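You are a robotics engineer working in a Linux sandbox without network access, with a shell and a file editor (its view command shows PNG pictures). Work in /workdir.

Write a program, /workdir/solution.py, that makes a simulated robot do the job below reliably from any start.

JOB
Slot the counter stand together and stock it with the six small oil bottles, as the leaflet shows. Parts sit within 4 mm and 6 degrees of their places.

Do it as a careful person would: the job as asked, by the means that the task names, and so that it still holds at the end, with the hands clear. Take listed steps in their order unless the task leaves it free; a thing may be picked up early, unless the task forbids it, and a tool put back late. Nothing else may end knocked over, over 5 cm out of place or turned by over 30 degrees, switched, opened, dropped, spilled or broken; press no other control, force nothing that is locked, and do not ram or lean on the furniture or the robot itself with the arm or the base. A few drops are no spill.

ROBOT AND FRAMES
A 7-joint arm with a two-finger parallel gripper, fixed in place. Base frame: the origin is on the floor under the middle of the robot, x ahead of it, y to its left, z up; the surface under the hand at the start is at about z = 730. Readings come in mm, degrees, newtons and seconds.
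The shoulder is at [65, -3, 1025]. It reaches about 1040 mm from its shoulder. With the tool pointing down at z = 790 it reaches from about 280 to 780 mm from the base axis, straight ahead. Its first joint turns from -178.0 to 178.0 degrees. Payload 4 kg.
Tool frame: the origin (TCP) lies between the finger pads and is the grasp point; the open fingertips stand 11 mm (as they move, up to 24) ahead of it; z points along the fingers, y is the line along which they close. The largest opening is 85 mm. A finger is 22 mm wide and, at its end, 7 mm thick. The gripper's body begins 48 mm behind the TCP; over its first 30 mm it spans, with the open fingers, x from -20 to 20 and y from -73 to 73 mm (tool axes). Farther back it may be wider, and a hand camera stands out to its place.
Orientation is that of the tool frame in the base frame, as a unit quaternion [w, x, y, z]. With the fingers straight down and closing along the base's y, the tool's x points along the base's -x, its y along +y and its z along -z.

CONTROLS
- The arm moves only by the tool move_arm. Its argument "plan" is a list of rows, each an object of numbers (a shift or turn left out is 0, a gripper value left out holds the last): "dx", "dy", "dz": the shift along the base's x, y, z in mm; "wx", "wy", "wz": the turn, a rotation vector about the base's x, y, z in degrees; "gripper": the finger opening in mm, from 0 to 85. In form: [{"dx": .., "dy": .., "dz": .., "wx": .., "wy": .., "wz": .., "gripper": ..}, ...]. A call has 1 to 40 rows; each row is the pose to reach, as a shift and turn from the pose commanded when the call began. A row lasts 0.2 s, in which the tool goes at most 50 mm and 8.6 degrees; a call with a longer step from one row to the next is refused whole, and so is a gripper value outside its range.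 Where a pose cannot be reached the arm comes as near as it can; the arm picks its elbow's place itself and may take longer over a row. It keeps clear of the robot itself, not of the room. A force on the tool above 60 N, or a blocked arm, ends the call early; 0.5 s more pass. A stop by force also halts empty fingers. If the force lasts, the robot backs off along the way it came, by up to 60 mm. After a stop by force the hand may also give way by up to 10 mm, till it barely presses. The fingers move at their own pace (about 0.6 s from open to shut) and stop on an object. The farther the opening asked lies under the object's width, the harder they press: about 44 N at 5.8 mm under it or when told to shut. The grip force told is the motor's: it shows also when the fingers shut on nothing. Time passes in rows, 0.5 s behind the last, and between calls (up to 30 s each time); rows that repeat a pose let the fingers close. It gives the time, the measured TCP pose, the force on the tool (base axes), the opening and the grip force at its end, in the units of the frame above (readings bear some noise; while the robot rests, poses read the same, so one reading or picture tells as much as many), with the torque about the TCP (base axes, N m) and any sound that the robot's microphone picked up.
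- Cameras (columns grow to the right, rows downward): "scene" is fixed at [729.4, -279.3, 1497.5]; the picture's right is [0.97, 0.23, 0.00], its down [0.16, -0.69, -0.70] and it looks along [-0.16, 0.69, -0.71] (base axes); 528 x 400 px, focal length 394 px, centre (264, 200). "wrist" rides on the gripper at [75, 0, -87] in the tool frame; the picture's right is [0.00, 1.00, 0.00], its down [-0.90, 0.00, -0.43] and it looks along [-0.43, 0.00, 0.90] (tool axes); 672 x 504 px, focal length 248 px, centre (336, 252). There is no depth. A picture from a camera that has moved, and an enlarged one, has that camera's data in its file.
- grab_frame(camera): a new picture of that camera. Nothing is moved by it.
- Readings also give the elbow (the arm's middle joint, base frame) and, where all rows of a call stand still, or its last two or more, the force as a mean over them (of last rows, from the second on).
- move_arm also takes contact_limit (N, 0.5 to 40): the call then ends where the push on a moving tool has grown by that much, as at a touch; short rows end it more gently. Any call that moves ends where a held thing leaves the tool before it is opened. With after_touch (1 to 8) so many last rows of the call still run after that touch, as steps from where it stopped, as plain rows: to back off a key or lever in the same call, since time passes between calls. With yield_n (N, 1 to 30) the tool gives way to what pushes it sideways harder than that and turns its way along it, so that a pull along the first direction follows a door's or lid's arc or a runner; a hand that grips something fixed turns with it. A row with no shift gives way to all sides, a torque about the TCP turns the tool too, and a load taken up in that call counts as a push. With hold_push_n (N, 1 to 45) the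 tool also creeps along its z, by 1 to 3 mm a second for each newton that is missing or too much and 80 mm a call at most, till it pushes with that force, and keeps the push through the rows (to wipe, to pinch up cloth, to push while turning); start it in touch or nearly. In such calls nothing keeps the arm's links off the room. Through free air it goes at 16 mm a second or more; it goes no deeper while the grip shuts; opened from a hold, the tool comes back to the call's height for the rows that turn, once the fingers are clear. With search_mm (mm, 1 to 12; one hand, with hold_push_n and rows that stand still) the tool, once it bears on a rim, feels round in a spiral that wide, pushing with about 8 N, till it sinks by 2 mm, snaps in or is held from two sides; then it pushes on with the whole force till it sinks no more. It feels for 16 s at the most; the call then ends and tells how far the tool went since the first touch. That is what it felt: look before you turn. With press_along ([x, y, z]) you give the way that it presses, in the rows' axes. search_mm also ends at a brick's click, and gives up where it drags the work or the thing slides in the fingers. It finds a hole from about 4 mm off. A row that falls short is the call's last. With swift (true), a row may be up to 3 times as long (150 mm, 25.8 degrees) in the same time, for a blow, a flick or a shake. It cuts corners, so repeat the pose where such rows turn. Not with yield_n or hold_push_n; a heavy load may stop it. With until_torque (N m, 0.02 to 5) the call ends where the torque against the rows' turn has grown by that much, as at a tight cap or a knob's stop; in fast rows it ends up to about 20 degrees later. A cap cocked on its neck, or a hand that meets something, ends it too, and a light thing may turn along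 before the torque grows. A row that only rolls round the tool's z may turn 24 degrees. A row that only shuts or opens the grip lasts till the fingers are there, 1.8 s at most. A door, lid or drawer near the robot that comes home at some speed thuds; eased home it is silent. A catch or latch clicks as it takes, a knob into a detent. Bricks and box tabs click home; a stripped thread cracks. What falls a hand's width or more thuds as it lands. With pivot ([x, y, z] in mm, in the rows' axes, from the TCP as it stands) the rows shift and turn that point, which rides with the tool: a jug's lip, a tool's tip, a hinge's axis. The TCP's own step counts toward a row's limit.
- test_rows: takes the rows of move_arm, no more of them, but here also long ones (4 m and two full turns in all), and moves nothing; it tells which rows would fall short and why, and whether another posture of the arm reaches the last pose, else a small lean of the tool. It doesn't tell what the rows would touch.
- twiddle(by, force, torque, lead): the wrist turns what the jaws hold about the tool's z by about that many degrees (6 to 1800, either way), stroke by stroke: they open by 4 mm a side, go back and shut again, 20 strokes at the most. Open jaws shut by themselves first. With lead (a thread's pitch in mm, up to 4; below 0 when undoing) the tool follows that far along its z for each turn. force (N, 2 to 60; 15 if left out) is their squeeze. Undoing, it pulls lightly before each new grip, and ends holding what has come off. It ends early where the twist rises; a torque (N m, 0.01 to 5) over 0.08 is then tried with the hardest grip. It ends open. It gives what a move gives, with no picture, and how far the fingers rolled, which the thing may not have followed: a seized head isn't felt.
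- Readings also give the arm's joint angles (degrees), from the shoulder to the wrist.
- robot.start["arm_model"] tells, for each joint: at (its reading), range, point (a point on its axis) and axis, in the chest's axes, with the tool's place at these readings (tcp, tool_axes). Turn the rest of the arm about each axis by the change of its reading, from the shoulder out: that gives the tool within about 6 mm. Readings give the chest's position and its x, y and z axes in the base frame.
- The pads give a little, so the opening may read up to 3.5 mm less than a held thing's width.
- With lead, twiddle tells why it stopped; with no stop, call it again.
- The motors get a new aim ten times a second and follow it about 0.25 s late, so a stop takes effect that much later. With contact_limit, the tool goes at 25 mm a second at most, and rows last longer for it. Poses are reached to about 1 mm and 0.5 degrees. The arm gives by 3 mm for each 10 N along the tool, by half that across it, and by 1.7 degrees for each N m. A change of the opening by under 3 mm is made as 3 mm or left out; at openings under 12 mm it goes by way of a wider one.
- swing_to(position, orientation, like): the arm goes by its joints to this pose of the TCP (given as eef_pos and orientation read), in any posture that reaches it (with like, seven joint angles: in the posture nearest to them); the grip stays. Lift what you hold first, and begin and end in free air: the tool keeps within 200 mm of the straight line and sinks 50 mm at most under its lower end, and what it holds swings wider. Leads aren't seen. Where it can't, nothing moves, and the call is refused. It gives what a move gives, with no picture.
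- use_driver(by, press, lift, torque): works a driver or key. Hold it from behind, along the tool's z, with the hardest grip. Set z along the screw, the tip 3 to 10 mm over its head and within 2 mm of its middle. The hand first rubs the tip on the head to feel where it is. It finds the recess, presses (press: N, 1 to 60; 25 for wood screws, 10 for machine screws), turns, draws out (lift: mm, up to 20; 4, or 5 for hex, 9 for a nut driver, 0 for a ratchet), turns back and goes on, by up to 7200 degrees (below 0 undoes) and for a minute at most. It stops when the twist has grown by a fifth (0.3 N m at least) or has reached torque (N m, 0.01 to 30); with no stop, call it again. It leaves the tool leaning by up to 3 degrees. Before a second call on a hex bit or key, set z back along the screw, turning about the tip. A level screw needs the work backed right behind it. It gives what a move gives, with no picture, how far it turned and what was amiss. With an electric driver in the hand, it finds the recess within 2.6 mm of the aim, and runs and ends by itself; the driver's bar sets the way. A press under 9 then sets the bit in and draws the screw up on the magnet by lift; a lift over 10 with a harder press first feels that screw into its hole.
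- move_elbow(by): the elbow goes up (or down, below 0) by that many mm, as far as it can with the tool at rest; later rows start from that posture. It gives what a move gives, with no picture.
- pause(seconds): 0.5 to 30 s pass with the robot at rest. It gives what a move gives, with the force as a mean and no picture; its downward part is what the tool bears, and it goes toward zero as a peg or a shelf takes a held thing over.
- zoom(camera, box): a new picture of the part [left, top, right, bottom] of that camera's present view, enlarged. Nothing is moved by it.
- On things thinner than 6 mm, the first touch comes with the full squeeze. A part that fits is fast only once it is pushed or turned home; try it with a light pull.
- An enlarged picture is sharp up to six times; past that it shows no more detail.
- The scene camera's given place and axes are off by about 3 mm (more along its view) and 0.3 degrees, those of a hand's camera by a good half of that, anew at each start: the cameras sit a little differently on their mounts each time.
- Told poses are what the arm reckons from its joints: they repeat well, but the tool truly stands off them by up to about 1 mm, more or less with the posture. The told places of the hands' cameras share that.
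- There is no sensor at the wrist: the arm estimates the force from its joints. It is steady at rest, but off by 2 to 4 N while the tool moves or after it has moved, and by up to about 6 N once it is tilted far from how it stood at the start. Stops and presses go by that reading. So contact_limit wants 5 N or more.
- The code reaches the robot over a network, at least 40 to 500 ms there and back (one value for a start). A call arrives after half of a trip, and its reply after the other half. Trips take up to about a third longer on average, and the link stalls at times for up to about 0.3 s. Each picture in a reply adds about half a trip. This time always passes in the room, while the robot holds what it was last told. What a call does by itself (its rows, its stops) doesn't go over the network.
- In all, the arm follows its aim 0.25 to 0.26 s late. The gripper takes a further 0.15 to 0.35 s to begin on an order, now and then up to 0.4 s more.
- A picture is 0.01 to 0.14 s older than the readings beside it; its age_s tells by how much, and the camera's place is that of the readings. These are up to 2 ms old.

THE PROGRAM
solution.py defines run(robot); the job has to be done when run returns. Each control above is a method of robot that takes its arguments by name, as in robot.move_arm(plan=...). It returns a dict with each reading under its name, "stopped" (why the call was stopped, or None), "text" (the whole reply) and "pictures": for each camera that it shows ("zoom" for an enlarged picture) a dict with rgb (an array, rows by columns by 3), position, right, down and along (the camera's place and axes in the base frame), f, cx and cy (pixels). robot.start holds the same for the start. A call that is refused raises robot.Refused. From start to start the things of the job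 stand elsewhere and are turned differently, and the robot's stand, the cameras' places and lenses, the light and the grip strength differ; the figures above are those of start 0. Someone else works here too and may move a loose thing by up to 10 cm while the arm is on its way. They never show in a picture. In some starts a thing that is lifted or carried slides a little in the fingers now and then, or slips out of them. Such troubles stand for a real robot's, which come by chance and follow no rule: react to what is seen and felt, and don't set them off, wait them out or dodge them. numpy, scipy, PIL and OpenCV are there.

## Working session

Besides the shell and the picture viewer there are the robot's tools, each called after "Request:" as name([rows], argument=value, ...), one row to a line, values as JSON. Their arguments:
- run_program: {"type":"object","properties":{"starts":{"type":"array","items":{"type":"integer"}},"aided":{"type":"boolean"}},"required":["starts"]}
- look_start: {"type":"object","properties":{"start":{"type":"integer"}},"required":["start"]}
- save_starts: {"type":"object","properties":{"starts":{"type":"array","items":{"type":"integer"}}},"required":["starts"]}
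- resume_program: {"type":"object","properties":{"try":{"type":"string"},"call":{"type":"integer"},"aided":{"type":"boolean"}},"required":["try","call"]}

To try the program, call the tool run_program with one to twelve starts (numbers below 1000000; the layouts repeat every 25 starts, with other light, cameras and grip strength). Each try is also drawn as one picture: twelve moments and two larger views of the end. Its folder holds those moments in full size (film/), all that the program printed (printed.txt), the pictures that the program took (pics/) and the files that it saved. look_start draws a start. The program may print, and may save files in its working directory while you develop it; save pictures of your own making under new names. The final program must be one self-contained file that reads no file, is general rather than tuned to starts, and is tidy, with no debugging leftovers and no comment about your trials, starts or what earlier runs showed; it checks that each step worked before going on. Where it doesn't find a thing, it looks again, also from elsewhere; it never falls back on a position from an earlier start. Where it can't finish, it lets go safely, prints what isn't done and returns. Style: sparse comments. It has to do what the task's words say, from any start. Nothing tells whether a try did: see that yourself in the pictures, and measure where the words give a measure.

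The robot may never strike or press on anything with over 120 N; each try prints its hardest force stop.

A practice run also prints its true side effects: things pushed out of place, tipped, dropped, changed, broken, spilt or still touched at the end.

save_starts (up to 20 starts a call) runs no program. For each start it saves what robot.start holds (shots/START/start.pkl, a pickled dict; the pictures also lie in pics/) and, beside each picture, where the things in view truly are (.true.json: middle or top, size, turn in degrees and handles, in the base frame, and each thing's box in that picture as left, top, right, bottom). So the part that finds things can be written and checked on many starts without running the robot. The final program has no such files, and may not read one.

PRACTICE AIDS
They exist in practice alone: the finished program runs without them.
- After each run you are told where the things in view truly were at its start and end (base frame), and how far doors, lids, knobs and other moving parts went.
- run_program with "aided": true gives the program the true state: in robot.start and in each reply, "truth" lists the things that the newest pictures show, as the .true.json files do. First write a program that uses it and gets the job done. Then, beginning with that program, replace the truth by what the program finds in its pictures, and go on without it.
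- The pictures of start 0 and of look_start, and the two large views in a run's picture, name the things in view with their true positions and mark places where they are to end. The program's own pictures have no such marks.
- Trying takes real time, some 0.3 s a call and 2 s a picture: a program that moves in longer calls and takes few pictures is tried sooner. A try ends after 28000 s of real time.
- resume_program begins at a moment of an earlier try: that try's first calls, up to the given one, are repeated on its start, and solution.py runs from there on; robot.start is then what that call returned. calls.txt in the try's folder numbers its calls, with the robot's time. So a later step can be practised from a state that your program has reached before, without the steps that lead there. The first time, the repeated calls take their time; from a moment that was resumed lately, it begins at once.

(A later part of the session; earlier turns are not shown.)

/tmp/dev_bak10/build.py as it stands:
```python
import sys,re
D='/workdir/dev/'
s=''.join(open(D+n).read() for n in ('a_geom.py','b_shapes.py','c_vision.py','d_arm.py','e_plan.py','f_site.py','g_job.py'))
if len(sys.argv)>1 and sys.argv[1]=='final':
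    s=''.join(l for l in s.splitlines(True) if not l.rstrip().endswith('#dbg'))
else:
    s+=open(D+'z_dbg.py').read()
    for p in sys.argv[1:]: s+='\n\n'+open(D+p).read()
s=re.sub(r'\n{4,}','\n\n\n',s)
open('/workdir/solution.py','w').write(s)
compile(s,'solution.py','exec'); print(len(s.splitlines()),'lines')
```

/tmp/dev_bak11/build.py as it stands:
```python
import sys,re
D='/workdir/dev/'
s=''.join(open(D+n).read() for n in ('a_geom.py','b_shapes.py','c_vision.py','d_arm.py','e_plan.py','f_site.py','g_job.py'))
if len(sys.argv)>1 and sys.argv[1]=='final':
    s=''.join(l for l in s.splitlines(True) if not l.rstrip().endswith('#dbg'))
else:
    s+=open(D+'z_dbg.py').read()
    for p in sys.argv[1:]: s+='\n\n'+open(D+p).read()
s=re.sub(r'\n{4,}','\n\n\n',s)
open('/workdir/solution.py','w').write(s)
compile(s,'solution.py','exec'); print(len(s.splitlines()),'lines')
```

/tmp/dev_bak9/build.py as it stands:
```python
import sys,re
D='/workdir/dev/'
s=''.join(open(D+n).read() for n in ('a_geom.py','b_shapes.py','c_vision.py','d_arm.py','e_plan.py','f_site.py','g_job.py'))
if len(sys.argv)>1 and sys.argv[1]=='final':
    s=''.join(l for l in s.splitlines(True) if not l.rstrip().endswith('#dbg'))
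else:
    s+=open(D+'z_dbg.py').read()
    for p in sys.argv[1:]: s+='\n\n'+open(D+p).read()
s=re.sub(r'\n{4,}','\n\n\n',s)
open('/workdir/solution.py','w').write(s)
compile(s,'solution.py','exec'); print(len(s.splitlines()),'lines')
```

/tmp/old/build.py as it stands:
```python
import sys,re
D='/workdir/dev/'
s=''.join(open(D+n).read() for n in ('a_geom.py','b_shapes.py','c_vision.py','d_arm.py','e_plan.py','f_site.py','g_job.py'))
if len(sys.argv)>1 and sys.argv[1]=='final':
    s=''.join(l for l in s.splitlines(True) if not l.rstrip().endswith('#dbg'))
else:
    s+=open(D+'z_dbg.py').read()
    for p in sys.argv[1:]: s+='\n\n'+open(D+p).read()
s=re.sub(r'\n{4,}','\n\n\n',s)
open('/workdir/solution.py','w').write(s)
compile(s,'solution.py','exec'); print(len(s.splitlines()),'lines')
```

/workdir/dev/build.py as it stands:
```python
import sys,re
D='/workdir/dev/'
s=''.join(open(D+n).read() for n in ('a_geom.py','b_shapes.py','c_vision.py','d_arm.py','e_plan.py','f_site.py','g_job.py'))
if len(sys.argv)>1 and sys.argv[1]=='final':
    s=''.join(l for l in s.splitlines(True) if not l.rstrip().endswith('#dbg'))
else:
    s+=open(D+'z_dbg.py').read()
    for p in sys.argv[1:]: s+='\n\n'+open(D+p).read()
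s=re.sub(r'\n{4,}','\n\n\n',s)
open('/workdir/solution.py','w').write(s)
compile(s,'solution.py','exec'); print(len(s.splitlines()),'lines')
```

```bash
cd /workdir; export OMP_NUM_THREADS=1; (timeout 560 python dev/t_flow.py 0 8 10 > /tmp/flow_a2.txt 2>&1 & timeout 560 python dev/t_flow.py 9 17 10 > /tmp/flow_b2.txt 2>&1; wait); cat /tmp/flow_a2.txt /tmp/flow_b2.txt | grep -c .; grep -h "STRAY\|FAIL\|HIT\|DRAG" /tmp/flow_a2.txt /tmp/flow_b2.txt; tail -n1 /tmp/flow_a2.txt /tmp/flow_b2.txt
```

```text
13
5 0 shelf [434. 302.] pull82(-221)HIT s26 s26 s16 FAIL there is no way to hold the shelf FAIL shelf s6 s16 s16 s15 s40 s15 s15 s15 s15 s16
5 7 shelf [572. 127.] [aside shelf [572. 127.]>[535. 138.]] pull82(-32) s26 s26 s16 [DRAG shelf [  5. -45.   0.]] s6 s6 s16 s16 s15 s40 s15 s15 s15 s15 s16
11 8 shelf [543. 121.] pull26(-141)HIT s26 s26 s16 [aside shelf [543. 121.]>[543.  47.]] s6 s6 s16 s16 s15 s15 s15 s15 s15 s15 s16
==> /tmp/flow_a2.txt <==
5 7 shelf [572. 127.] [aside shelf [572. 127.]>[535. 138.]] pull82(-32) s26 s26 s16 [DRAG shelf [  5. -45.   0.]] s6 s6 s16 s16 s15 s40 s15 s15 s15 s15 s16

==> /tmp/flow_b2.txt <==
14 9 yellow bottle [316. 458.] [aside green bottle [506. 251.]>[365. 576.]] pull66(-16) s26 s26 s16 s6 s6 s16 s16 s15 s33 s15 s15 s15 s15 s16
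```

```bash
cd /workdir; sed -n 120,242p dev/b_shapes.py; sed -n 150,340p dev/c_vision.py
```

```text
    edges = prism(rectangle(-125, 125, -95, 95), 2, 0, FOOT_HEIGHT)
    for x in (-SPAN, SPAN):
        slot = rectangle(x - 5.1, x + 5.1, -45.6, 45.6)[::-1]
        edges += [e for e in prism(slot, 2, 0, FOOT_HEIGHT) if e[0][2] > FOOT_HEIGHT - 1]
    return Shape('foot', 'brown', edges, [(-125, 125, -95, 95, 0, FOOT_HEIGHT)],
                 grid((0, -60, 60, -118, 118), (0, -88, 88), (20,)),
                 grid((-135, 135), (-80, 0, 80), (20,)) + grid((-110, -40, 40, 110), (-105, 105), (20,)))


def make_panel():
    def fork(x, top):
        return [(x + 11, top - 1.5), (x + 9.5, top), (x + 5.1, top), (x + 3.6, top - 1.5), (x + 3.6, top - 14),
                (x - 3.6, top - 14), (x - 3.6, top - 1.5), (x - 5.1, top), (x - 9.5, top), (x - 11, top - 1.5)]
    outline = ([(-89, TAB), (-45, TAB), (-45, 1.5), (-43.5, 0), (43.5, 0), (45, 1.5), (45, TAB), (89, TAB)]
               + fork(78, 207) + [(67, 74), (44.1, 74), (42.6, 72.5), (42.6, 47), (35.4, 47), (35.4, 72.5),
                                  (33.9, 74), (11, 74)] + fork(0, 112) + [(-11, 32), (-67, 32)] + fork(-78, 70))
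    blocks = [(-45, 45, 0, TAB), (-89, 89, TAB, 32), (-89, -67, 32, 70), (-11, 11, 32, 112),
              (11, 67, 32, 74), (67, 89, 32, 207)]
    return Shape('side panel', 'red', prism(outline, 1, -4.5, 4.5),
                 [(x0, x1, -4.5, 4.5, z0, z1) for x0, x1, z0, z1 in blocks],
                 grid((25,), (0,), (65,)) + grid((-82, -40, 0, 40, 82), (0,), (22,)) + grid((-78,), (0,), (52,))
                 + grid((0,), (0,), (60, 92)) + grid((55,), (0,), (65,)) + grid((78,), (0,), (70, 110, 150, 188)),
                 grid((-100,), (0,), (20, 65)) + grid((102,), (0,), (150, 205)) + grid((-78,), (-14, 14), (72,))
                 + grid((0,), (-14, 14), (114,)) + grid((78,), (-16, 16), (209,)),
                 along_rim(outline, 1, 0, 4), along_rim(outline, 1, 0, -7))


def make_board(name, colour, height, notch):
    outline = [(-BOARD_END, 0)]
    for x in (-SPAN, SPAN):
        outline += [(x - 6.6, 0), (x - 5.1, 1.5), (x - 5.1, notch), (x + 5.1, notch), (x + 5.1, 1.5), (x + 6.6, 0)]
    outline += [(BOARD_END, 0), (BOARD_END, height - 3), (BOARD_END - 3, height),
                (3 - BOARD_END, height), (-BOARD_END, height - 3)]
    return Shape(name, colour, prism(outline, 1, -3, 3), [(-BOARD_END, BOARD_END, -3, 3, 0, height)],
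                 grid((0, -36, 36, -72, 72, -108, 108), (0,), (height - 3, height - 12)),
                 grid((-122, 122), (0,), (height, height - 10)) + grid((-90, 0, 90), (-14, 14), (height + 4,)),
                 along_rim(outline, 1, 0, 3), along_rim(outline, 1, 0, -5))


def make_shelf():
    outline = rectangle(-105, 105, -27, 27)
    edges = prism(outline, 2, 6, 12)
    for x in POCKETS:
        edges += circle(x, 20.5, 12, 36, outward=-1)
    return Shape('shelf', 'white', edges, [(-105, 105, -27, 27, 6, 12), (-90, 90, -27, 27, 0, 6)],
                 grid((28, -28, -99, 99), (0, -21, 21), (12,)),
                 grid((-113, 113), (-15, 15), (12,)) + grid((-90, -30, 30, 90), (-35, 35), (12,)),
                 along_rim(outline, 2, 9, 3), along_rim(outline, 2, 9, -7))


def make_bottle(name, colour):
    edges = circle(0, CAP, 115.7, 48) + circle(0, 19.2, 38, 48, up=0) + circle(0, 19.2, 74, 48, up=0)
    boxes = [(-a, a, -b, b, 0, 90) for a, b in ((18, 6), (13.4, 13.4), (6, 18))]
    boxes += [(-a, a, -b, b, 90, 115.5) for a, b in ((11, 4), (8.2, 8.2), (4, 11))]
    shape = Shape(name, colour, edges, boxes, [(0, 0, 114), (0, 0, 106), (0, 0, 56)] + ring(8, 116, 6),
                  ring(27, 116, 10), ring(8, 106, 6) + ring(8, 112, 6) + ring(14, 44, 6) + ring(14, 68, 6),
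                  ring(20, 111, 8) + ring(6, 125, 4) + ring(28, 56, 8))
    shape.rounds, shape.leeway[5] = [(CAP, 102, 115), (19.2, 39, 73)], 0
    return shape


FOOT, PANEL, SHELF = make_foot(), make_panel(), make_shelf()
BRACE = make_board('cross brace', 'blue', 36, 18)
GREEN_RAIL = make_board('green rail', 'green', 28, 12)
YELLOW_RAIL = make_board('yellow rail', 'yellow', 28, 12)
SIGN = make_board('sign board', 'black', 55, 12)
BOARDS = (BRACE, SIGN, GREEN_RAIL, YELLOW_RAIL)
GREEN_BOTTLE = make_bottle('green bottle', 'green')
YELLOW_BOTTLE = make_bottle('yellow bottle', 'yellow')
RACK = Shape('rack', 'white', prism(rectangle(-50, 50, -60, 60), 2, 0, 12),
             [(-50, 50, -60, 60, 0, 12), (-41, -29, -60, 60, 12, 24), (29, 41, -60, 60, 12, 24)])


def fingertip(width):
    """How far the fingertips stand ahead of the TCP."""
    return np.sqrt(57. ** 2 - (width / 2 - 6) ** 2) - 32.8


class Body:
    """The hand at one opening, as boxes in the tool frame: all of it, or what its camera can see."""
    colour = None

    def __init__(self, width, whole):
        tip, h = fingertip(width), width / 2
        finger = [(11, h, h + 7.5, tip - 38, tip), (11, h + 7, h + 14, tip - 40, tip - 6),
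                  (20, max(h - 16, min(h, 6)), h + 15, -70, tip - 37), (14, h + 14, h + 24, tip - 58, tip - 39),
                  (14, h + 20, h + 32, tip - 62, tip - 45), (12, 20, h / 2 + 48, -70, tip - 55),
                  (12, 20, max(64, h + 31), -95, tip - 68)]
        boxes = [(-x, x, *sorted((side * y0, side * y1)), z0, z1) for x, y0, y1, z0, z1 in finger for side in (1, -1)]
        boxes.append((-20, 20, -20, 20, -78, -48))
        if whole:
            boxes += [(-a, a, -b, b, -300, -78) for a, b in ((45, 20), (35, 35), (20, 45))]
            boxes += [(-68, -38, -19, 19, -112, -72), (56, 97, -19, 19, -122, -76), (40, 86, -47, 47, -205, -138)]
        else:
            boxes.append((-68, 38, -38, 38, -112, -74))
        self.boxes = np.array(boxes, float)
        self.wire = wire(self.boxes)


@functools.lru_cache(None)
def body(width, whole=True):
    return Body(width, whole)


class Thing:
    def __init__(self, shape, pose):
        self.shape, self.pose = shape, pose

    def points(self):
        return apply(self.pose, self.shape.wire)

    def middle(self):
        return apply(self.pose, self.shape.middle)

    def overlaps(self, other):
        return box_distance(apply(inv(other.pose) @ self.pose, self.shape.core), other.shape.boxes) < -.5


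def box_distance(points, boxes):
    beyond = np.maximum(boxes[:, 0::2] - points[:, None], points[:, None] - boxes[:, 1::2])
    return (norm(np.maximum(beyond, 0), axis=2) + np.minimum(beyond.max(2), 0)).min()


        return ((self.view.project(apply(pose, self.points), camera) - self.pixels) * self.normals).sum(1)

    def match(self, pose, gate):
        """The likeliest contrast peak within `gate` mm of each sample: its offset and merit."""
        away = self.peaks - self.offsets(pose)[:, None]
        fitting = self.merit * np.clip(1 - (away / np.maximum(gate * self.scale, 1.8)[:, None]) ** 2, 0, 1)
        best = np.arange(self.count), fitting.argmax(1)
        return self.peaks[best], self.merit[best] * (fitting[best] > 0)


def settle(J, peaks, merit, widths, x, prior):
    """Draw each row of x toward where samples that move by J @ x lie on contrast peaks; gives them best first."""
    rows = np.arange(len(J))
    for width in widths:
        away = peaks - (x @ J.T)[..., None]
        fitting = merit / (1 + (away / width[:, None]) ** 2) ** 2
        k = fitting.argmax(2)
        weight = np.take_along_axis(fitting, k[..., None], 2)[..., 0]
        score = weight.mean(1) - .01 * ((x + prior) ** 2).sum(1)
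        weight = weight / width ** 2
        normal = np.einsum('mr,ri,rj->mij', weight, J, J, optimize=True) + 3 * np.eye(len(prior))
        x = np.linalg.solve(normal, ((weight * peaks[rows, k]) @ J - 3 * prior)[..., None])[..., 0]
        order = np.argsort(-score)[:max(20, len(x) * 2 // 3)]
        x, score = x[order], score[order]
    return x, score


def fit(views, shape, pose, spread, others=(), pivot=None, rivals=3):
    """Shift and turn a shape by up to `spread`, in its own axes or a pivot's, till its edges lie on those seen.

    Gives the pose and the share of the outline that the pictures bear out.
    """
    spread = np.array(spread, float)
    free = np.flatnonzero(spread)
    centre = frame(*shape.middle) if pivot is None else pivot
    travel = spread * np.r_[1, 1, 1, np.radians(np.abs(shape.radii @ centre[:3, :3] ** 2))]

    def moved(x):
        v = np.zeros(6)
        v[free] = x * spread[free]
        return pose @ centre @ twist(v) @ inv(centre)

    def measure(x, reach):
        sets = [e for e in (Edges(view, shape, moved(x), reach, others) for view in views) if e.count]
        if sum(e.count for e in sets) < 20:
            return None
        steps = [moved(x + .01 * d) for d in np.eye(len(free))]
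        J = np.vstack([np.stack([e.offsets(T) for T in steps], 1) / .01 for e in sets])
        return J, *(np.concatenate([getattr(e, name) for e in sets]) for name in ('peaks', 'merit', 'scale', 'outline'))

    def refine(x):
        for widths in ((1., .7, .5), (.4, .3, .3, .3)):
            found = measure(x, 2.5)
            if not found:
                return -1., x, 0.
            J, peaks, merit, scale, outline = found
            (step,), (score,) = settle(J, peaks, merit, [np.hypot(.7, w * scale) for w in widths], 0 * x[None], x)
            x = x + step
        close = np.abs(peaks - (J @ step)[:, None]) < np.hypot(.9, .45 * scale)[:, None]
        return score, x, float((close & (merit > .35)).any(1)[outline].sum() / max(outline.sum(), 20))

    zero = np.zeros(len(free))
    found = measure(zero, norm(travel))
    if not found:
        return pose, 0.
    J, peaks, merit, scale, _ = (a[::1 + len(a) // 300] for a in found)
    starts = np.vstack([zero, np.random.default_rng(0).uniform(-1, 1, (80 * rivals, len(free)))])
    widths = [np.hypot(1., w * scale) for w in np.geomspace(max(1., travel.max() / 4), .5, 8)]
    distinct = []
    for x in settle(J, peaks, merit, widths, starts, zero)[0]:
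        if len(distinct) < rivals and all(np.abs((x - other) * travel[free]).max() > 1 for other in distinct):
            distinct.append(x)
    _, x, support = max(map(refine, distinct), key=lambda result: result[0])
    return moved(x), support


class Search:
    """Finds a shape by its colour in a set of views, given the things that are known."""

    def __init__(self, views, shape, others):
        self.views, self.shape, self.others = views, shape, others
        self.like = [np.pad(cv2.GaussianBlur(likeness(v.rgb, shape.colour, v.wood), (0, 0), .8), 1) for v in views]
        self.free = [np.pad(v.free_sight([*v.hand, *others], shape.colour), 1) for v in views]

    def seen(self, points):
        """For each point, the sum of its likeness over the views that show it, and their number."""
        total, looks = np.zeros(points.shape[:-1]), np.zeros(points.shape[:-1])
        for view, like, free in zip(self.views, self.like, self.free):
            k = (view.project(points) + 1.5).astype(int)
            k = k[..., 1].clip(0, like.shape[0] - 1), k[..., 0].clip(0, like.shape[1] - 1)
            shown = norm(points - view.pose[:3, 3], axis=-1) < free[k]
            total += like[k] * shown
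            looks += shown
        return total, looks

    def score(self, inside, outside):
        (on, on_looks), (off, off_looks) = self.seen(inside), self.seen(outside)
        return (on / (on_looks + .15)).mean(-1) - (off.sum(-1) + .3) / (off_looks.sum(-1) + 1)

    def guesses(self, z, around, radius, count):
        """Poses, best first, at which the colours suit the shape if it stands at height z."""
        shape = self.shape
        inside, outside = shape.inside + (0, 0, z), shape.outside + (0, 0, z)
        anchor = inside[0] * (1, 1, 0)
        steps = np.arange(-radius, radius + 1, 6. if shape is FOOT else 3.)
        spots = np.array(np.meshgrid(around[0] + steps, around[1] + steps, [0.])).reshape(3, -1).T
        total, looks = self.seen(spots + (0, 0, inside[0, 2]))
        spots = spots[total > .45 * np.maximum(looks, 1)]
        turn = 1 if shape.rounds else 360 if shape is PANEL else 180
        scored = []
        for yaw in np.arange(0, turn, 3.):
            R = frame(yaw=yaw)
            total, looks = self.seen(spots[:, None] + apply(R, inside[[len(inside) // 2, -1]] - anchor))
            at = spots[total.sum(1) >= .3 * looks.sum(1)]
            score = self.score(*(at[:, None] + apply(R, points - anchor) for points in (inside, outside)))
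            scored.append(np.c_[score, at - apply(R, anchor), np.full(len(at), yaw)])
        scored = np.vstack(scored)
        scored = scored[scored[:, 0] > .15]
        out = []
        while len(scored) and len(out) < count:
            _, x, y, _, yaw = scored[scored[:, 0].argmax()]
            out.append(frame(x, y, z, yaw))
            apart = np.abs((scored[:, 4] - yaw + turn / 2) % turn - turn / 2)
            scored = scored[(norm(scored[:, 1:3] - (x, y), axis=1) > 18) | (apart > 12)]
        return out

    def weigh(self, guess, spread):
        """The part as fitted near a guess, with a merit of up to 2 for its colours and edges."""
        shape = self.shape
        pose, support = fit(self.views, shape, guess, spread, self.others, rivals=2)
        tests = [(shape.on, shape.off)] * bool(spread[2]) + [(shape.inside, shape.outside)] * bool(pose[2, 2] > .99)
        return support + max(self.score(apply(pose, on), apply(pose, off)) for on, off in tests), Thing(shape, pose)


def ranked(rated):
    return sorted(rated, key=lambda pair: -pair[0])


class Hull:
    """The share of views in which each cell of a space over the table has the colour of a shape."""

    def __init__(self, search, around, radius, step):
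        self.shape, self.step = search.shape, step
        self.low = np.array([around[0] - radius, around[1] - radius, TABLE + 2 - step])
        cells = np.indices([int(length / step) for length in (2 * radius, 2 * radius, 260)])
        total, looks = search.seen(self.low + step * np.moveaxis(cells, 0, -1))
        self.share = total / (looks + .3)
        self.share[..., 0] = -1

    def score(self, turn, middle):
        """How well the shape fills the hull, for rotation matrices and places of its middle."""
        def at(points):
            p = (points - self.shape.middle) @ turn.swapaxes(-1, -2) + middle[..., None, :]
            return ndimage.map_coordinates(self.share, np.moveaxis(p - self.low, -1, 0) / self.step,
                                           order=1, mode='nearest')
        return at(self.shape.on).mean(-1) - at(self.shape.off).clip(0).mean(-1)

    def climb(self, spot, n=500):
        """The best of many random poses around a spot, each improved by random steps."""
        rng = np.random.default_rng(0)
        rolls = np.where(rng.random(n) < .6, rng.choice((-90, 90), n), rng.uniform(-180, 180, n))
        turn = Rotation.from_euler('ZYX', np.c_[rng.uniform(-180, 180, n), rng.normal(0, 12, n), rolls], degrees=True)
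        middle = spot + turn.apply(self.shape.middle - self.shape.on.mean(0)) + rng.normal(0, (10, 10, 5), (n, 3))
        turn = turn.as_matrix()
        score = self.score(turn, middle)
        for k, size in enumerate(np.geomspace(14, 1.5, 90)):
            steps = rng.normal(0, size, (n, 6)) * (rng.random((n, 6)) < .5)
            new_turn = turn @ Rotation.from_rotvec(steps[:, 3:] / self.shape.radii).as_matrix()
            new_middle = middle + np.einsum('nij,nj->ni', turn, steps[:, :3])
            new_score = self.score(new_turn, new_middle)
            better = new_score > score
            turn[better], middle[better], score[better] = new_turn[better], new_middle[better], new_score[better]
            if k % 15 == 14:
                best = np.repeat(np.argsort(-score), 2)[:n]
                turn, middle, score = turn[best], middle[best], score[best]
        pose = frame(*middle[0])
        pose[:3, :3] = turn[0]
        return score[0], Thing(self.shape, pose @ frame(*-self.shape.middle))

    def guesses(self, count):
        """Places, best first, where the shape may lie in any pose."""
        blobs, _ = ndimage.label(self.share > .55, np.ones((3, 3, 3)))
        sizes = np.bincount(blobs.ravel())[1:] * self.step ** 3
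        labels = [k + 1 for k in np.argsort(-sizes)[:10] if sizes[k] > 1500]
        spots = [self.low + self.step * np.array(c) for c in ndimage.center_of_mass(blobs > 0, blobs, labels)]
        out = []
        for score, thing in ranked(map(self.climb, spots)):
            log('    hull', self.shape.name, round(score, 2), thing.middle(), off(self, self.shape, thing.pose))  #dbg
            if score > .25 and not any(map(thing.overlaps, out)):
                out.append(thing)
        return out[:count]
```

```bash
cd /workdir; diff -r /tmp/dev_bak11 dev | grep -v "^Only" | head -70; cat /tmp/flow_a2.txt /tmp/flow_b2.txt
```

```text
diff -r /tmp/dev_bak11/e_plan.py dev/e_plan.py
168a169,175
> def strays(poses, riders, things):
>     """Whether what rides with the tool meets a thing where the arm's limits take it off these poses."""
>     astray = [real for T, real in zip(poses, map(attainable, poses)) if norm(untwist(inv(T) @ real)) > 10]
>     return any(gap(rider.shape, T @ rider.pose, thing.shape, thing.pose, 4) < 4
>                for T, rider, thing in itertools.product(astray, riders, things))
> 
> 
diff -r /tmp/dev_bak11/f_site.py dev/f_site.py
72,74c72,73
<         arm, points = self.arm, body(round(self.arm.width)).wire
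<         if self.load:
<             points = np.vstack([points, self.load.points()])
---
>         arm, hand = self.arm, body(round(self.arm.width))
>         points = np.vstack([hand.wire, self.load.points()]) if self.load else hand.wire
89c88,91
<         arm.run(path(arm.aim, line[0], 25) + line[1:] + path(line[-1], near, 25))
---
>         poses = path(arm.aim, line[0], 25) + line[1:] + path(line[-1], near, 25)
>         if strays(poses, [Thing(hand, np.eye(4))] + [self.load] * bool(self.load), things):
>             raise Trouble('there is no clear way within reach')
>         arm.run(poses)
diff -r /tmp/dev_bak11/g_job.py dev/g_job.py
172c172,173
<         for other in self.surroundings(thing) + keep:
---
>         behind = Thing(FOOT, shifted(self.base, *apply(frame(yaw=bearing(self.base)), (130, 0, 0))))
>         for other in self.surroundings(thing) + keep + [behind]:
diff -r /tmp/dev_bak11/t_flow.py dev/t_flow.py
4a5,15
> class Fake(Arm):
>     def __init__(self,T,w): self.aim=self.pose=T; self.width=w; self.rows=[]
>     def follow(self,poses,**k): self.rows+=poses; self.aim=self.pose=poses[-1] if poses else self.aim
> def trips(job,thing,seat,stage,grip,pose,place,out):
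>     job.arm=Fake(station(480,bearing(job.base),1090),grip.opening)
>     try:
>         job.travel(within_reach(pose@frame(*grip.away)@grip.tool))
>         job.loose.remove(thing); job.load=Thing(thing.shape,inv(grip.tool)); job.arm=Fake(shifted(pose@grip.tool,z=24),grip.width)
>         try: job.travel(shifted(place,z=seat.depth+20 if stage=='seat' else 36)@grip.tool)
>         finally: job.loose.append(thing); job.load=None
>     except Trouble as e: out.append('STRAY')
7a19
>         trips(job,thing,seat,stage,grip,pose,place,out)
41c53
<         if '[' in r or 'FAIL' in r or 'HIT' in r: print(s,v,t.shape.name,P[:2,3].round(),r,flush=True)
---
>         if '[' in r or 'STRAY' in r or 'FAIL' in r or 'HIT' in r: print(s,v,t.shape.name,P[:2,3].round(),r,flush=True)
5 0 shelf [434. 302.] pull82(-221)HIT s26 s26 s16 FAIL there is no way to hold the shelf FAIL shelf s6 s16 s16 s15 s40 s15 s15 s15 s15 s16
5 7 shelf [572. 127.] [aside shelf [572. 127.]>[535. 138.]] pull82(-32) s26 s26 s16 [DRAG shelf [  5. -45.   0.]] s6 s6 s16 s16 s15 s40 s15 s15 s15 s15 s16
11 8 shelf [543. 121.] pull26(-141)HIT s26 s26 s16 [aside shelf [543. 121.]>[543.  47.]] s6 s6 s16 s16 s15 s15 s15 s15 s15 s15 s16
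14 0 shelf [320. 345.] [aside green bottle [506. 251.]>[435. 231.]] pull66(-16) s26 s26 s16 s6 s6 s16 s16 s15 s33 s15 s15 s15 s15 s16
14 1 green bottle [533. 183.] [aside green bottle [533. 183.]>[310. 426.]] pull66(-16) s26 s26 s16 s6 s6 s16 s16 s15 s33 s15 s15 s15 s15 s16
14 2 yellow bottle [344. 491.] [aside green bottle [506. 251.]>[300. 456.]] pull66(-16) s26 s26 s16 s6 s6 s16 s16 s15 s33 s15 s15 s15 s15 s16
14 3 yellow bottle [250. 523.] [aside green bottle [506. 251.]>[295. 456.]] pull66(-16) s26 s26 s16 s6 s6 s16 s16 s15 s33 s15 s15 s15 s15 s16
14 4 yellow bottle [256. 496.] [aside green bottle [506. 251.]>[300. 446.]] pull66(-16) s26 s26 s16 s6 s6 s16 s16 s15 s33 s15 s15 s15 s15 s16
14 5 yellow bottle [385. 564.] [aside green bottle [506. 251.]>[290. 426.]] pull66(-16) s26 s26 s16 s6 s6 s16 s16 s15 s33 s15 s15 s15 s15 s16
14 6 shelf [303. 282.] [aside green bottle [506. 251.]>[290. 406.]] pull66(-16) s26 s26 s16 s6 s6 s16 s16 s15 s33 s15 s15 s15 s15 s16
14 7 yellow bottle [330. 621.] [aside green bottle [506. 251.]>[320. 496.]] pull66(-16) s26 s26 s16 s6 s6 s16 s16 s15 s33 s15 s15 s15 s15 s16
14 8 green bottle [851. 289.] [aside green bottle [506. 251.]>[300. 471.]] pull66(-16) s26 s26 s16 s6 s6 s16 s16 s15 s33 s15 s15 s15 s15 s16
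14 9 yellow bottle [316. 458.] [aside green bottle [506. 251.]>[365. 576.]] pull66(-16) s26 s26 s16 s6 s6 s16 s16 s15 s33 s15 s15 s15 s15 s16
```

```bash
cd /workdir; python dev/build.py final; wc -l solution.py; awk 'length>120' solution.py; grep -n "truth\|#dbg\|log(\|open(\|pickle" solution.py; python -c "import ast;ast.parse(open('solution.py').read())"; python -m pyflakes solution.py 2>&1 | head; cp solution.py /tmp/final_1.py
```

```text
1990 lines
1990 solution.py
325:    v = np.log(rgb + 8.)
python3.13: No module named pyflakes
```

Request:
run_program(starts=[23,24,106,107,108])

```text
start 23: the program ran to its end; ended at 1209 s after 619 calls; force stops 0; side effects: none; picture: runs/046_start23/film.png
truly, at the start (base frame, mm): stand foot middle [542.0, 424.0, 740.0], turned 48.0 degrees; side panel middle [422.0, 527.0, 845.0], turned -34.0 degrees; side panel middle [690.0, 252.0, 845.0], turned -51.0 degrees; cross brace middle [387.0, 550.0, 760.0], turned 56.0 degrees; yellow price rail middle [352.0, 574.0, 756.0], turned 56.0 degrees; green price rail middle [742.0, 186.0, 756.0], turned 39.0 degrees; sign board middle [716.0, 219.0, 769.0], turned 39.0 degrees; bottle shelf middle [345.0, 344.0, 736.0], turned -45.0 degrees; small palm oil bottle middle [372.0, 688.0, 788.0], turned 117.0 degrees; small palm oil bottle middle [277.0, 659.0, 788.0], turned -89.0 degrees; small palm oil bottle middle [196.0, 599.0, 788.0], turned -47.0 degrees; bottle shelf middle [497.0, 168.0, 736.0], turned -46.0 degrees; small coconut oil bottle middle [582.0, 23.0, 788.0], turned 67.0 degrees; small coconut oil bottle middle [869.0, 289.0, 788.0], turned 160.0 degrees; small coconut oil bottle middle [893.0, 211.0, 788.0], turned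 -20.0 degrees; board holder middle [387.0, 550.0, 742.0], turned -34.0 degrees
truly, at the end (base frame, mm): stand foot middle [521.0, 399.0, 740.0], turned 48.0 degrees; side panel middle [584.0, 470.0, 841.0], turned -132.0 degrees; side panel middle [457.0, 329.0, 841.0], turned -132.0 degrees; cross brace middle [550.0, 373.0, 786.0], turned 48.0 degrees; yellow price rail middle [463.0, 452.0, 796.0], turned 48.0 degrees; green price rail middle [521.0, 399.0, 839.0], turned 48.0 degrees; sign board middle [579.0, 347.0, 947.0], turned 48.0 degrees; bottle shelf middle [492.0, 426.0, 772.0], turned 48.0 degrees; small palm oil bottle middle [530.0, 467.0, 831.0], turned 90.0 degrees; small palm oil bottle middle [491.0, 424.0, 830.0], turned -131.0 degrees; small palm oil bottle middle [453.0, 383.0, 829.0], turned -119.0 degrees; bottle shelf middle [550.0, 373.0, 812.0], turned 48.0 degrees; small coconut oil bottle middle [550.0, 373.0, 870.0], turned 115.0 degrees; small coconut oil bottle middle [588.0, 415.0, 870.0], turned 178.0 degrees; small coconut oil bottle middle [512.0, 331.0, 870.0], turned -77.0 degrees; board holder middle [387.0, 550.0, 742.0], turned -34.0 degrees

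start 24: the program ran to its end; ended at 1038 s after 499 calls; force stops 0; side effects: none; picture: runs/046_start24/film.png
truly, at the start (base frame, mm): stand foot middle [610.0, 227.0, 740.0], turned -49.0 degrees; side panel middle [445.0, 328.0, 845.0], turned -41.0 degrees; side panel middle [718.0, 32.0, 845.0], turned -19.0 degrees; cross brace middle [414.0, 356.0, 760.0], turned 49.0 degrees; yellow price rail middle [382.0, 384.0, 756.0], turned 49.0 degrees; green price rail middle [797.0, 5.0, 756.0], turned 71.0 degrees; sign board middle [757.0, 18.0, 769.0], turned 71.0 degrees; bottle shelf middle [295.0, 242.0, 736.0], turned -46.0 degrees; small palm oil bottle middle [434.0, 140.0, 788.0], turned 23.0 degrees; small palm oil bottle middle [322.0, 503.0, 788.0], turned -124.0 degrees; small palm oil bottle middle [482.0, 511.0, 788.0], turned -1.0 degrees; bottle shelf middle [526.0, 20.0, 736.0], turned -46.0 degrees; small coconut oil bottle middle [848.0, -81.0, 788.0], turned 119.0 degrees; small coconut oil bottle middle [713.0, -170.0, 788.0], turned 180.0 degrees; small coconut oil bottle middle [936.0, 189.0, 788.0], turned 70.0 degrees; board holder middle [757.0, 18.0, 742.0], turned -19.0 degrees
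truly, at the end (base frame, mm): stand foot middle [610.0, 227.0, 740.0], turned -49.0 degrees; side panel middle [547.0, 298.0, 842.0], turned -48.0 degrees; side panel middle [673.0, 156.0, 841.0], turned -49.0 degrees; cross brace middle [639.0, 253.0, 787.0], turned -48.0 degrees; yellow price rail middle [551.0, 176.0, 797.0], turned -49.0 degrees; green price rail middle [610.0, 227.0, 838.0], turned -49.0 degrees; sign board middle [668.0, 278.0, 947.0], turned -49.0 degrees; bottle shelf middle [639.0, 253.0, 812.0], turned 132.0 degrees; small palm oil bottle middle [543.0, 244.0, 828.0], turned 35.0 degrees; small palm oil bottle middle [618.0, 158.0, 828.0], turned 143.0 degrees; small palm oil bottle middle [581.0, 202.0, 828.0], turned -49.0 degrees; bottle shelf middle [580.0, 201.0, 770.0], turned -49.0 degrees; small coconut oil bottle middle [638.0, 254.0, 870.0], turned 117.0 degrees; small coconut oil bottle middle [676.0, 211.0, 870.0], turned -153.0 degrees; small coconut oil bottle middle [601.0, 295.0, 870.0], turned 82.0 degrees; board holder middle [757.0, 18.0, 742.0], turned -19.0 degrees

start 106: the program ran to its end; ended at 1321 s after 683 calls; force stops 0; side effects: none; picture: runs/046_start106/film.png
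truly, at the start (base frame, mm): stand foot middle [502.0, 337.0, 740.0], turned -50.0 degrees; side panel middle [352.0, 458.0, 845.0], turned -40.0 degrees; side panel middle [621.0, 145.0, 845.0], turned -44.0 degrees; cross brace middle [320.0, 486.0, 760.0], turned 50.0 degrees; yellow price rail middle [288.0, 513.0, 756.0], turned 50.0 degrees; green price rail middle [682.0, 86.0, 756.0], turned 46.0 degrees; sign board middle [652.0, 115.0, 769.0], turned 46.0 degrees; bottle shelf middle [283.0, 289.0, 736.0], turned -40.0 degrees; small palm oil bottle middle [179.0, 640.0, 788.0], turned 96.0 degrees; small palm oil bottle middle [142.0, 406.0, 788.0], turned -166.0 degrees; small palm oil bottle middle [169.0, 476.0, 788.0], turned -80.0 degrees; bottle shelf middle [459.0, 111.0, 736.0], turned -42.0 degrees; small coconut oil bottle middle [821.0, 229.0, 788.0], turned 119.0 degrees; small coconut oil bottle middle [741.0, 346.0, 788.0], turned 96.0 degrees; small coconut oil bottle middle [775.0, 59.0, 788.0], turned 158.0 degrees; pan rest middle [63.0, 586.0, 807.0], turned -135.0 degrees
truly, at the end (base frame, mm): stand foot middle [495.0, 343.0, 740.0], turned -49.0 degrees; side panel middle [433.0, 414.0, 842.0], turned -49.0 degrees; side panel middle [558.0, 272.0, 841.0], turned -49.0 degrees; cross brace middle [525.0, 369.0, 787.0], turned -49.0 degrees; yellow price rail middle [437.0, 292.0, 797.0], turned -49.0 degrees; green price rail middle [495.0, 343.0, 838.0], turned -49.0 degrees; sign board middle [554.0, 394.0, 947.0], turned -49.0 degrees; bottle shelf middle [466.0, 317.0, 770.0], turned 131.0 degrees; small palm oil bottle middle [504.0, 275.0, 828.0], turned -13.0 degrees; small palm oil bottle middle [466.0, 317.0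, 828.0], turned 131.0 degrees; small palm oil bottle middle [428.0, 359.0, 828.0], turned -114.0 degrees; bottle shelf middle [525.0, 369.0, 812.0], turned -49.0 degrees; small coconut oil bottle middle [524.0, 367.0, 870.0], turned 100.0 degrees; small coconut oil bottle middle [487.0, 410.0, 870.0], turned 107.0 degrees; small coconut oil bottle middle [562.0, 324.0, 870.0], turned 154.0 degrees; board holder middle [651.0, 116.0, 742.0], turned -44.0 degrees
Looking again: the shelf was not gripped

start 107: the program ran to its end; ended at 1129 s after 572 calls; force stops 0; side effects: none; picture: runs/046_start107/film.png
truly, at the start (base frame, mm): stand foot middle [558.0, 303.0, 740.0], turned -44.0 degrees; side panel middle [414.0, 405.0, 845.0], turned -51.0 degrees; side panel middle [637.0, 101.0, 845.0], turned -61.0 degrees; cross brace middle [387.0, 438.0, 760.0], turned 39.0 degrees; yellow price rail middle [360.0, 470.0, 756.0], turned 39.0 degrees; green price rail middle [677.0, 28.0, 756.0], turned 29.0 degrees; sign board middle [657.0, 65.0, 769.0], turned 29.0 degrees; bottle shelf middle [312.0, 231.0, 736.0], turned -44.0 degrees; small palm oil bottle middle [262.0, 481.0, 788.0], turned 52.0 degrees; small palm oil bottle middle [195.0, 536.0, 788.0], turned -48.0 degrees; small palm oil bottle middle [449.0, 206.0, 788.0], turned -116.0 degrees; bottle shelf middle [560.0, -86.0, 736.0], turned -48.0 degrees; small coconut oil bottle middle [780.0, 171.0, 788.0], turned 132.0 degrees; small coconut oil bottle middle [678.0, -79.0, 788.0], turned 131.0 degrees; small coconut oil bottle middle [829.0, 95.0, 788.0], turned -54.0 degrees; board holder middle [387.0, 438.0, 742.0], turned -51.0 degrees
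truly, at the end (base frame, mm): stand foot middle [555.0, 304.0, 740.0], turned -44.0 degrees; side panel middle [487.0, 369.0, 841.0], turned -44.0 degrees; side panel middle [624.0, 239.0, 841.0], turned -43.0 degrees; cross brace middle [582.0, 332.0, 786.0], turned -43.0 degrees; yellow price rail middle [502.0, 248.0, 796.0], turned 137.0 degrees; green price rail middle [555.0, 304.0, 838.0], turned -43.0 degrees; sign board middle [609.0, 360.0, 946.0], turned -44.0 degrees; bottle shelf middle [528.0, 276.0, 770.0], turned -44.0 degrees; small palm oil bottle middle [528.0, 276.0, 828.0], turned -7.0 degrees; small palm oil bottle middle [569.0, 237.0, 828.0], turned -137.0 degrees; small palm oil bottle middle [487.0, 314.0, 828.0], turned -115.0 degrees; bottle shelf middle [582.0, 332.0, 812.0], turned -43.0 degrees; small coconut oil bottle middle [540.0, 371.0, 870.0], turned 163.0 degrees; small coconut oil bottle middle [623.0, 293.0, 870.0], turned 132.0 degrees; small coconut oil bottle middle [582.0, 333.0, 870.0], turned -53.0 degrees; board holder middle [657.0, 65.0, 742.0], turned -61.0 degrees

start 108: the program ran to its end; ended at 1338 s after 607 calls; force stops 0; side effects: none; picture: runs/046_start108/film.png
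truly, at the start (base frame, mm): stand foot middle [581.0, 236.0, 740.0], turned -42.0 degrees; side panel middle [368.0, 350.0, 845.0], turned -40.0 degrees; side panel middle [653.0, 72.0, 845.0], turned -48.0 degrees; cross brace middle [336.0, 377.0, 760.0], turned 50.0 degrees; yellow price rail middle [304.0, 404.0, 756.0], turned 50.0 degrees; green price rail middle [709.0, 10.0, 756.0], turned 42.0 degrees; sign board middle [681.0, 41.0, 769.0], turned 42.0 degrees; bottle shelf middle [331.0, 161.0, 736.0], turned -37.0 degrees; small palm oil bottle middle [156.0, 388.0, 788.0], turned 10.0 degrees; small palm oil bottle middle [487.0, 430.0, 788.0], turned 109.0 degrees; small palm oil bottle middle [207.0, 499.0, 788.0], turned 101.0 degrees; bottle shelf middle [520.0, -23.0, 736.0], turned -46.0 degrees; small coconut oil bottle middle [718.0, -82.0, 788.0], turned -137.0 degrees; small coconut oil bottle middle [859.0, 84.0, 788.0], turned -33.0 degrees; small coconut oil bottle middle [828.0, 182.0, 788.0], turned -121.0 degrees; board holder middle [681.0, 41.0, 742.0], turned -48.0 degrees
truly, at the end (base frame, mm): stand foot middle [582.0, 236.0, 740.0], turned -42.0 degrees; side panel middle [512.0, 300.0, 841.0], turned -42.0 degrees; side panel middle [653.0, 172.0, 841.0], turned -42.0 degrees; cross brace middle [608.0, 265.0, 786.0], turned -42.0 degrees; yellow price rail middle [530.0, 178.0, 796.0], turned -42.0 degrees; green price rail middle [583.0, 236.0, 839.0], turned -42.0 degrees; sign board middle [635.0, 294.0, 947.0], turned -42.0 degrees; bottle shelf middle [556.0, 207.0, 770.0], turned -42.0 degrees; small palm oil bottle middle [556.0, 208.0, 828.0], turned -92.0 degrees; small palm oil bottle middle [514.0, 245.0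, 828.0], turned 97.0 degrees; small palm oil bottle middle [599.0, 170.0, 828.0], turned 14.0 degrees; bottle shelf middle [608.0, 265.0, 812.0], turned -42.0 degrees; small coconut oil bottle middle [650.0, 227.0, 870.0], turned -119.0 degrees; small coconut oil bottle middle [607.0, 265.0, 870.0], turned -30.0 degrees; small coconut oil bottle middle [566.0, 302.0, 870.0], turned -88.0 degrees; board holder middle [681.0, 41.0, 742.0], turned -48.0 degrees
```

View /workdir/runs/046_start23/film.png

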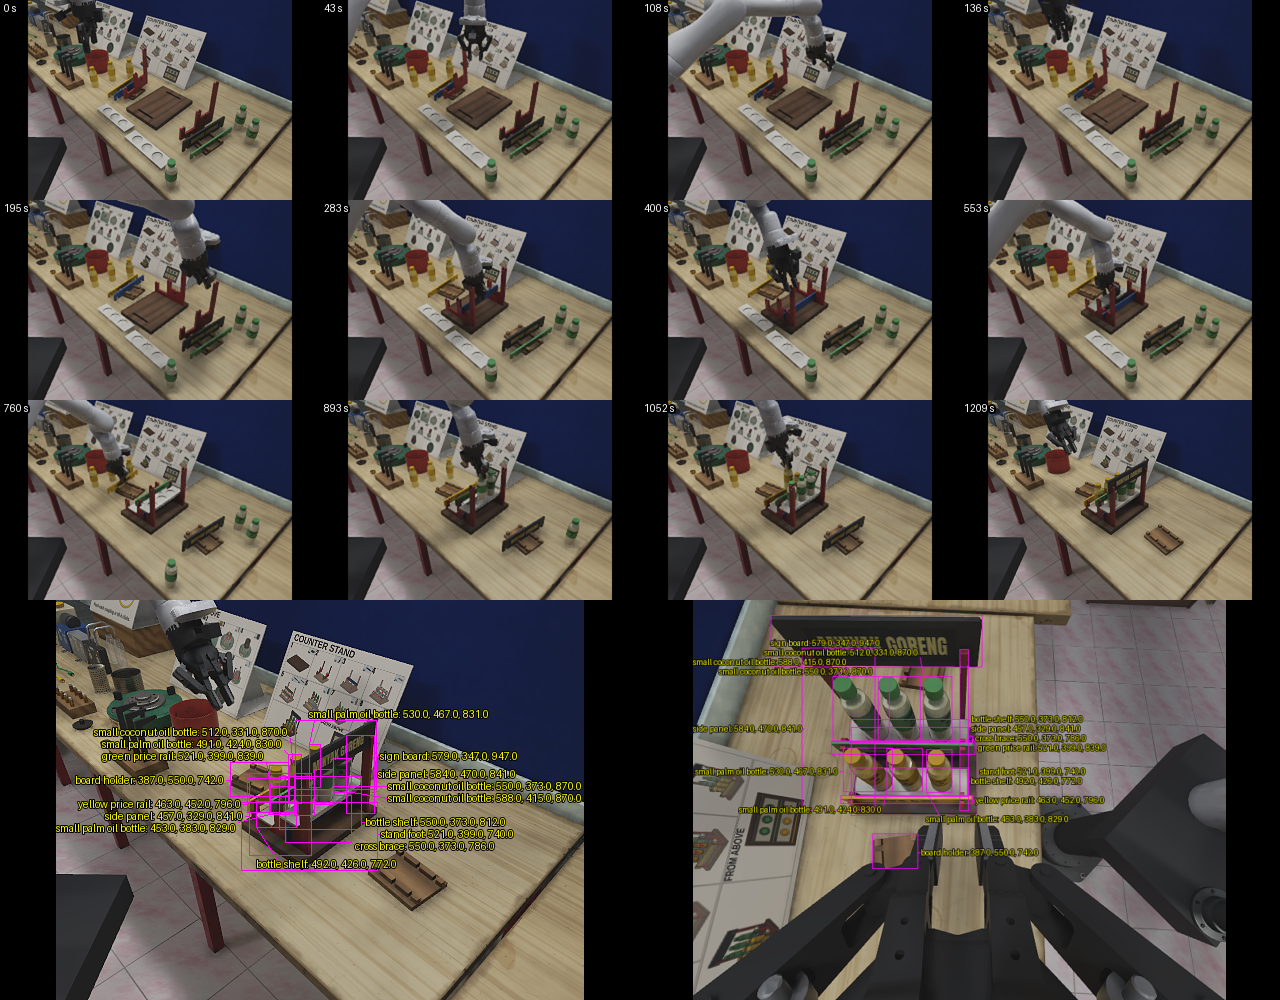

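```bash
cd /workdir; ls runs/046_start23 runs/046_start23/film; ls runs/046_start23/pics | wc -l; ls runs/046_start23/pics | tail -8; head -c 600 runs/046_start23/calls.txt; echo; awk '{print substr($0,1,150)}' runs/046_start23/calls.txt | sed -n '170,300p'
```

```text
runs/046_start23:
calls.txt
film
film.png
pics
printed.txt
solution.py

runs/046_start23/film:
00_0s.png
01_43s.png
02_108s.png
03_136s.png
04_195s.png
05_283s.png
06_400s.png
07_553s.png
08_760s.png
09_893s.png
10_1052s.png
11_1209s.png
248
664_zoom.json
664_zoom.png
667_zoom.json
667_zoom.png
670_zoom.json
670_zoom.png
673_zoom.json
673_zoom.png
1 1.3 s move_arm
2 2.8 s move_arm
3 9.9 s swing_to
4 11.8 s move_arm
5 12.9 s pause
6 13.0 s grab_frame
7 17.2 s move_arm
8 18.2 s pause
9 18.3 s grab_frame
10 24.4 s move_arm
11 25.4 s move_arm
12 26.5 s pause
13 26.5 s zoom
14 30.1 s move_arm
15 31.2 s pause
16 31.2 s zoom
17 34.3 s move_arm
18 35.3 s pause
19 35.4 s zoom
20 38.6 s move_arm
21 39.6 s pause
22 39.7 s zoom
23 43.3 s move_arm
24 44.4 s pause
25 44.4 s zoom
26 49.1 s move_arm
27 50.2 s pause
28 50.2 s grab_frame
29 53.0 s move_arm
30 54.1 s pause
31 54.1 s grab_frame
32 57.4 s move_arm
33 58.4 s pause
34 58.5 s grab_frame
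35 61.
170 342.1 s move_arm
171 343.3 s pause
172 343.4 s zoom
173 344.7 s move_arm
174 345.8 s pause
175 345.8 s zoom
176 347.4 s move_arm
177 348.2 s move_arm
178 353.7 s swing_to
179 358.4 s move_arm
180 359.1 s move_arm
181 360.2 s pause
182 360.3 s grab_frame
183 362.7 s move_arm
184 363.9 s move_arm
185 365.3 s move_arm
186 366.1 s move_arm
187 366.8 s move_arm
188 367.6 s move_arm
189 369.2 s move_arm
190 370.7 s move_arm
191 374.0 s move_arm
192 375.0 s pause
193 375.1 s zoom
194 376.4 s move_arm
195 377.5 s pause
196 377.5 s zoom
197 378.9 s move_arm
198 379.6 s move_arm
199 385.2 s swing_to
200 389.9 s move_arm
201 390.6 s move_arm
202 391.7 s pause
203 391.8 s grab_frame
204 394.0 s move_arm
205 395.2 s move_arm
206 396.5 s move_arm
207 397.3 s move_arm
208 398.1 s move_arm
209 398.8 s move_arm
210 400.4 s move_arm
211 402.1 s move_arm
212 405.3 s move_arm
213 406.4 s pause
214 406.4 s zoom
215 407.8 s move_arm
216 408.8 s pause
217 408.9 s zoom
218 411.9 s move_arm
219 412.7 s move_arm
220 418.2 s swing_to
221 419.4 s move_arm
222 423.7 s move_arm
223 427.9 s move_arm
224 431.8 s move_arm
225 432.6 s move_arm
226 434.1 s move_arm
227 435.5 s move_arm
228 438.0 s move_arm
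229 439.2 s move_arm
230 441.4 s swing_to
231 442.6 s move_arm
232 445.2 s move_arm
233 446.3 s pause
234 446.4 s zoom
235 448.6 s move_arm
236 449.6 s pause
237 449.7 s zoom
238 451.9 s move_arm
239 453.0 s pause
240 453.1 s zoom
241 455.5 s move_arm
242 456.6 s pause
243 456.6 s zoom
244 461.6 s move_arm
245 462.4 s move_arm
246 463.5 s swing_to
247 464.9 s move_arm
248 469.1 s move_arm
249 473.3 s move_arm
250 477.3 s move_arm
251 478.1 s move_arm
252 479.9 s move_arm
253 481.2 s move_arm
254 483.8 s move_arm
255 485.0 s move_arm
256 487.2 s swing_to
257 488.4 s move_arm
258 491.0 s move_arm
259 492.0 s pause
260 492.1 s zoom
261 494.4 s move_arm
262 495.4 s pause
263 495.5 s zoom
264 497.7 s move_arm
265 498.8 s pause
266 498.8 s zoom
267 501.3 s move_arm
268 502.3 s pause
269 502.4 s zoom
270 507.4 s move_arm
271 508.1 s move_arm
272 509.2 s swing_to
273 510.6 s move_arm
274 515.3 s move_arm
275 519.5 s move_arm
276 520.5 s pause
277 520.6 s zoom
278 521.4 s move_arm
279 524.4 s move_arm
280 525.4 s pause
281 525.5 s zoom
282 525.6 s zoom
283 527.3 s move_arm
284 528.9 s move_arm
285 533.4 s move_arm
286 536.2 s move_arm
287 537.2 s pause
288 537.3 s zoom
289 537.4 s zoom
290 537.5 s grab_frame
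291 539.6 s move_arm
292 544.1 s move_arm
293 548.7 s move_arm
294 553.3 s move_arm
295 557.9 s move_arm
296 561.6 s move_arm
297 564.0 s move_arm
298 565.2 s move_arm
299 566.5 s move_arm
300 572.5 s move_arm
```

```bash
cd /workdir; python dev/build.py; cat dev/sum.sh dev/lg.sh
```

```text
2128 lines
#!/bin/bash
/workdir/dev/lg.sh $1 "${2:-X DROP|X GIVE|TROUBLE|stage (drag|end|aside|lodged)|examined|AMISS|restand}" 260 | python3 -c "
import sys,re
for l in sys.stdin:
    if 'TROUBLE dropped' in l: continue
    l=re.sub(r'examined ([a-z ]+) \[(.*?)\]',lambda m:'EX '+m[1]+' '+str(max(map(float,m[2].split()))),l.strip())
    l=re.sub(r'(\d{2,})\.\d+',r'\1',l.replace('array','').replace('np.float64',''))
    print(l[:${3:-120}])"
#!/bin/bash
# lg.sh RUN [grep -E pattern]
for f in /workdir/runs/$1*/log.txt; do echo "== $f"; grep -v ' miss ' $f | grep -E "${2:-.}" | sed 's/  */ /g; s/\[ /[/g; s/ \]/]/g' | cut -c1-${3:-150}; done
```

Request:
run_program(starts=[23], aided=true)

```text
start 23: the program ran to its end; ended at 1373 s after 722 calls; force stops 0; side effects: none; picture: runs/047_start23/film.png
truly, at the start (base frame, mm): stand foot middle [542.0, 424.0, 740.0], turned 48.0 degrees; side panel middle [422.0, 527.0, 845.0], turned -34.0 degrees; side panel middle [690.0, 252.0, 845.0], turned -51.0 degrees; cross brace middle [387.0, 550.0, 760.0], turned 56.0 degrees; yellow price rail middle [352.0, 574.0, 756.0], turned 56.0 degrees; green price rail middle [742.0, 186.0, 756.0], turned 39.0 degrees; sign board middle [716.0, 219.0, 769.0], turned 39.0 degrees; bottle shelf middle [345.0, 344.0, 736.0], turned -45.0 degrees; small palm oil bottle middle [372.0, 688.0, 788.0], turned 117.0 degrees; small palm oil bottle middle [277.0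, 659.0, 788.0], turned -89.0 degrees; small palm oil bottle middle [196.0, 599.0, 788.0], turned -47.0 degrees; bottle shelf middle [497.0, 168.0, 736.0], turned -46.0 degrees; small coconut oil bottle middle [582.0, 23.0, 788.0], turned 67.0 degrees; small coconut oil bottle middle [869.0, 289.0, 788.0], turned 160.0 degrees; small coconut oil bottle middle [893.0, 211.0, 788.0], turned -20.0 degrees; board holder middle [387.0, 550.0, 742.0], turned -34.0 degrees
truly, at the end (base frame, mm): stand foot middle [519.0, 399.0, 740.0], turned 48.0 degrees; side panel middle [583.0, 469.0, 842.0], turned -132.0 degrees; side panel middle [455.0, 329.0, 841.0], turned -132.0 degrees; cross brace middle [548.0, 373.0, 786.0], turned 48.0 degrees; yellow price rail middle [462.0, 452.0, 796.0], turned 48.0 degrees; green price rail middle [519.0, 399.0, 838.0], turned 48.0 degrees; sign board middle [577.0, 346.0, 947.0], turned 48.0 degrees; bottle shelf middle [491.0, 426.0, 770.0], turned -132.0 degrees; small palm oil bottle middle [529.0, 468.0, 828.0], turned 90.0 degrees; small palm oil bottle middle [491.0, 427.0, 828.0], turned -131.0 degrees; small palm oil bottle middle [453.0, 384.0, 828.0], turned -119.0 degrees; bottle shelf middle [548.0, 373.0, 812.0], turned 48.0 degrees; small coconut oil bottle middle [548.0, 373.0, 870.0], turned 115.0 degrees; small coconut oil bottle middle [587.0, 415.0, 870.0], turned 178.0 degrees; small coconut oil bottle middle [509.0, 330.0, 870.0], turned -77.0 degrees; board holder middle [387.0, 550.0, 742.0], turned -34.0 degrees
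[] 14 done
views 147 time 1372.9 cpu 67 MB 402
```

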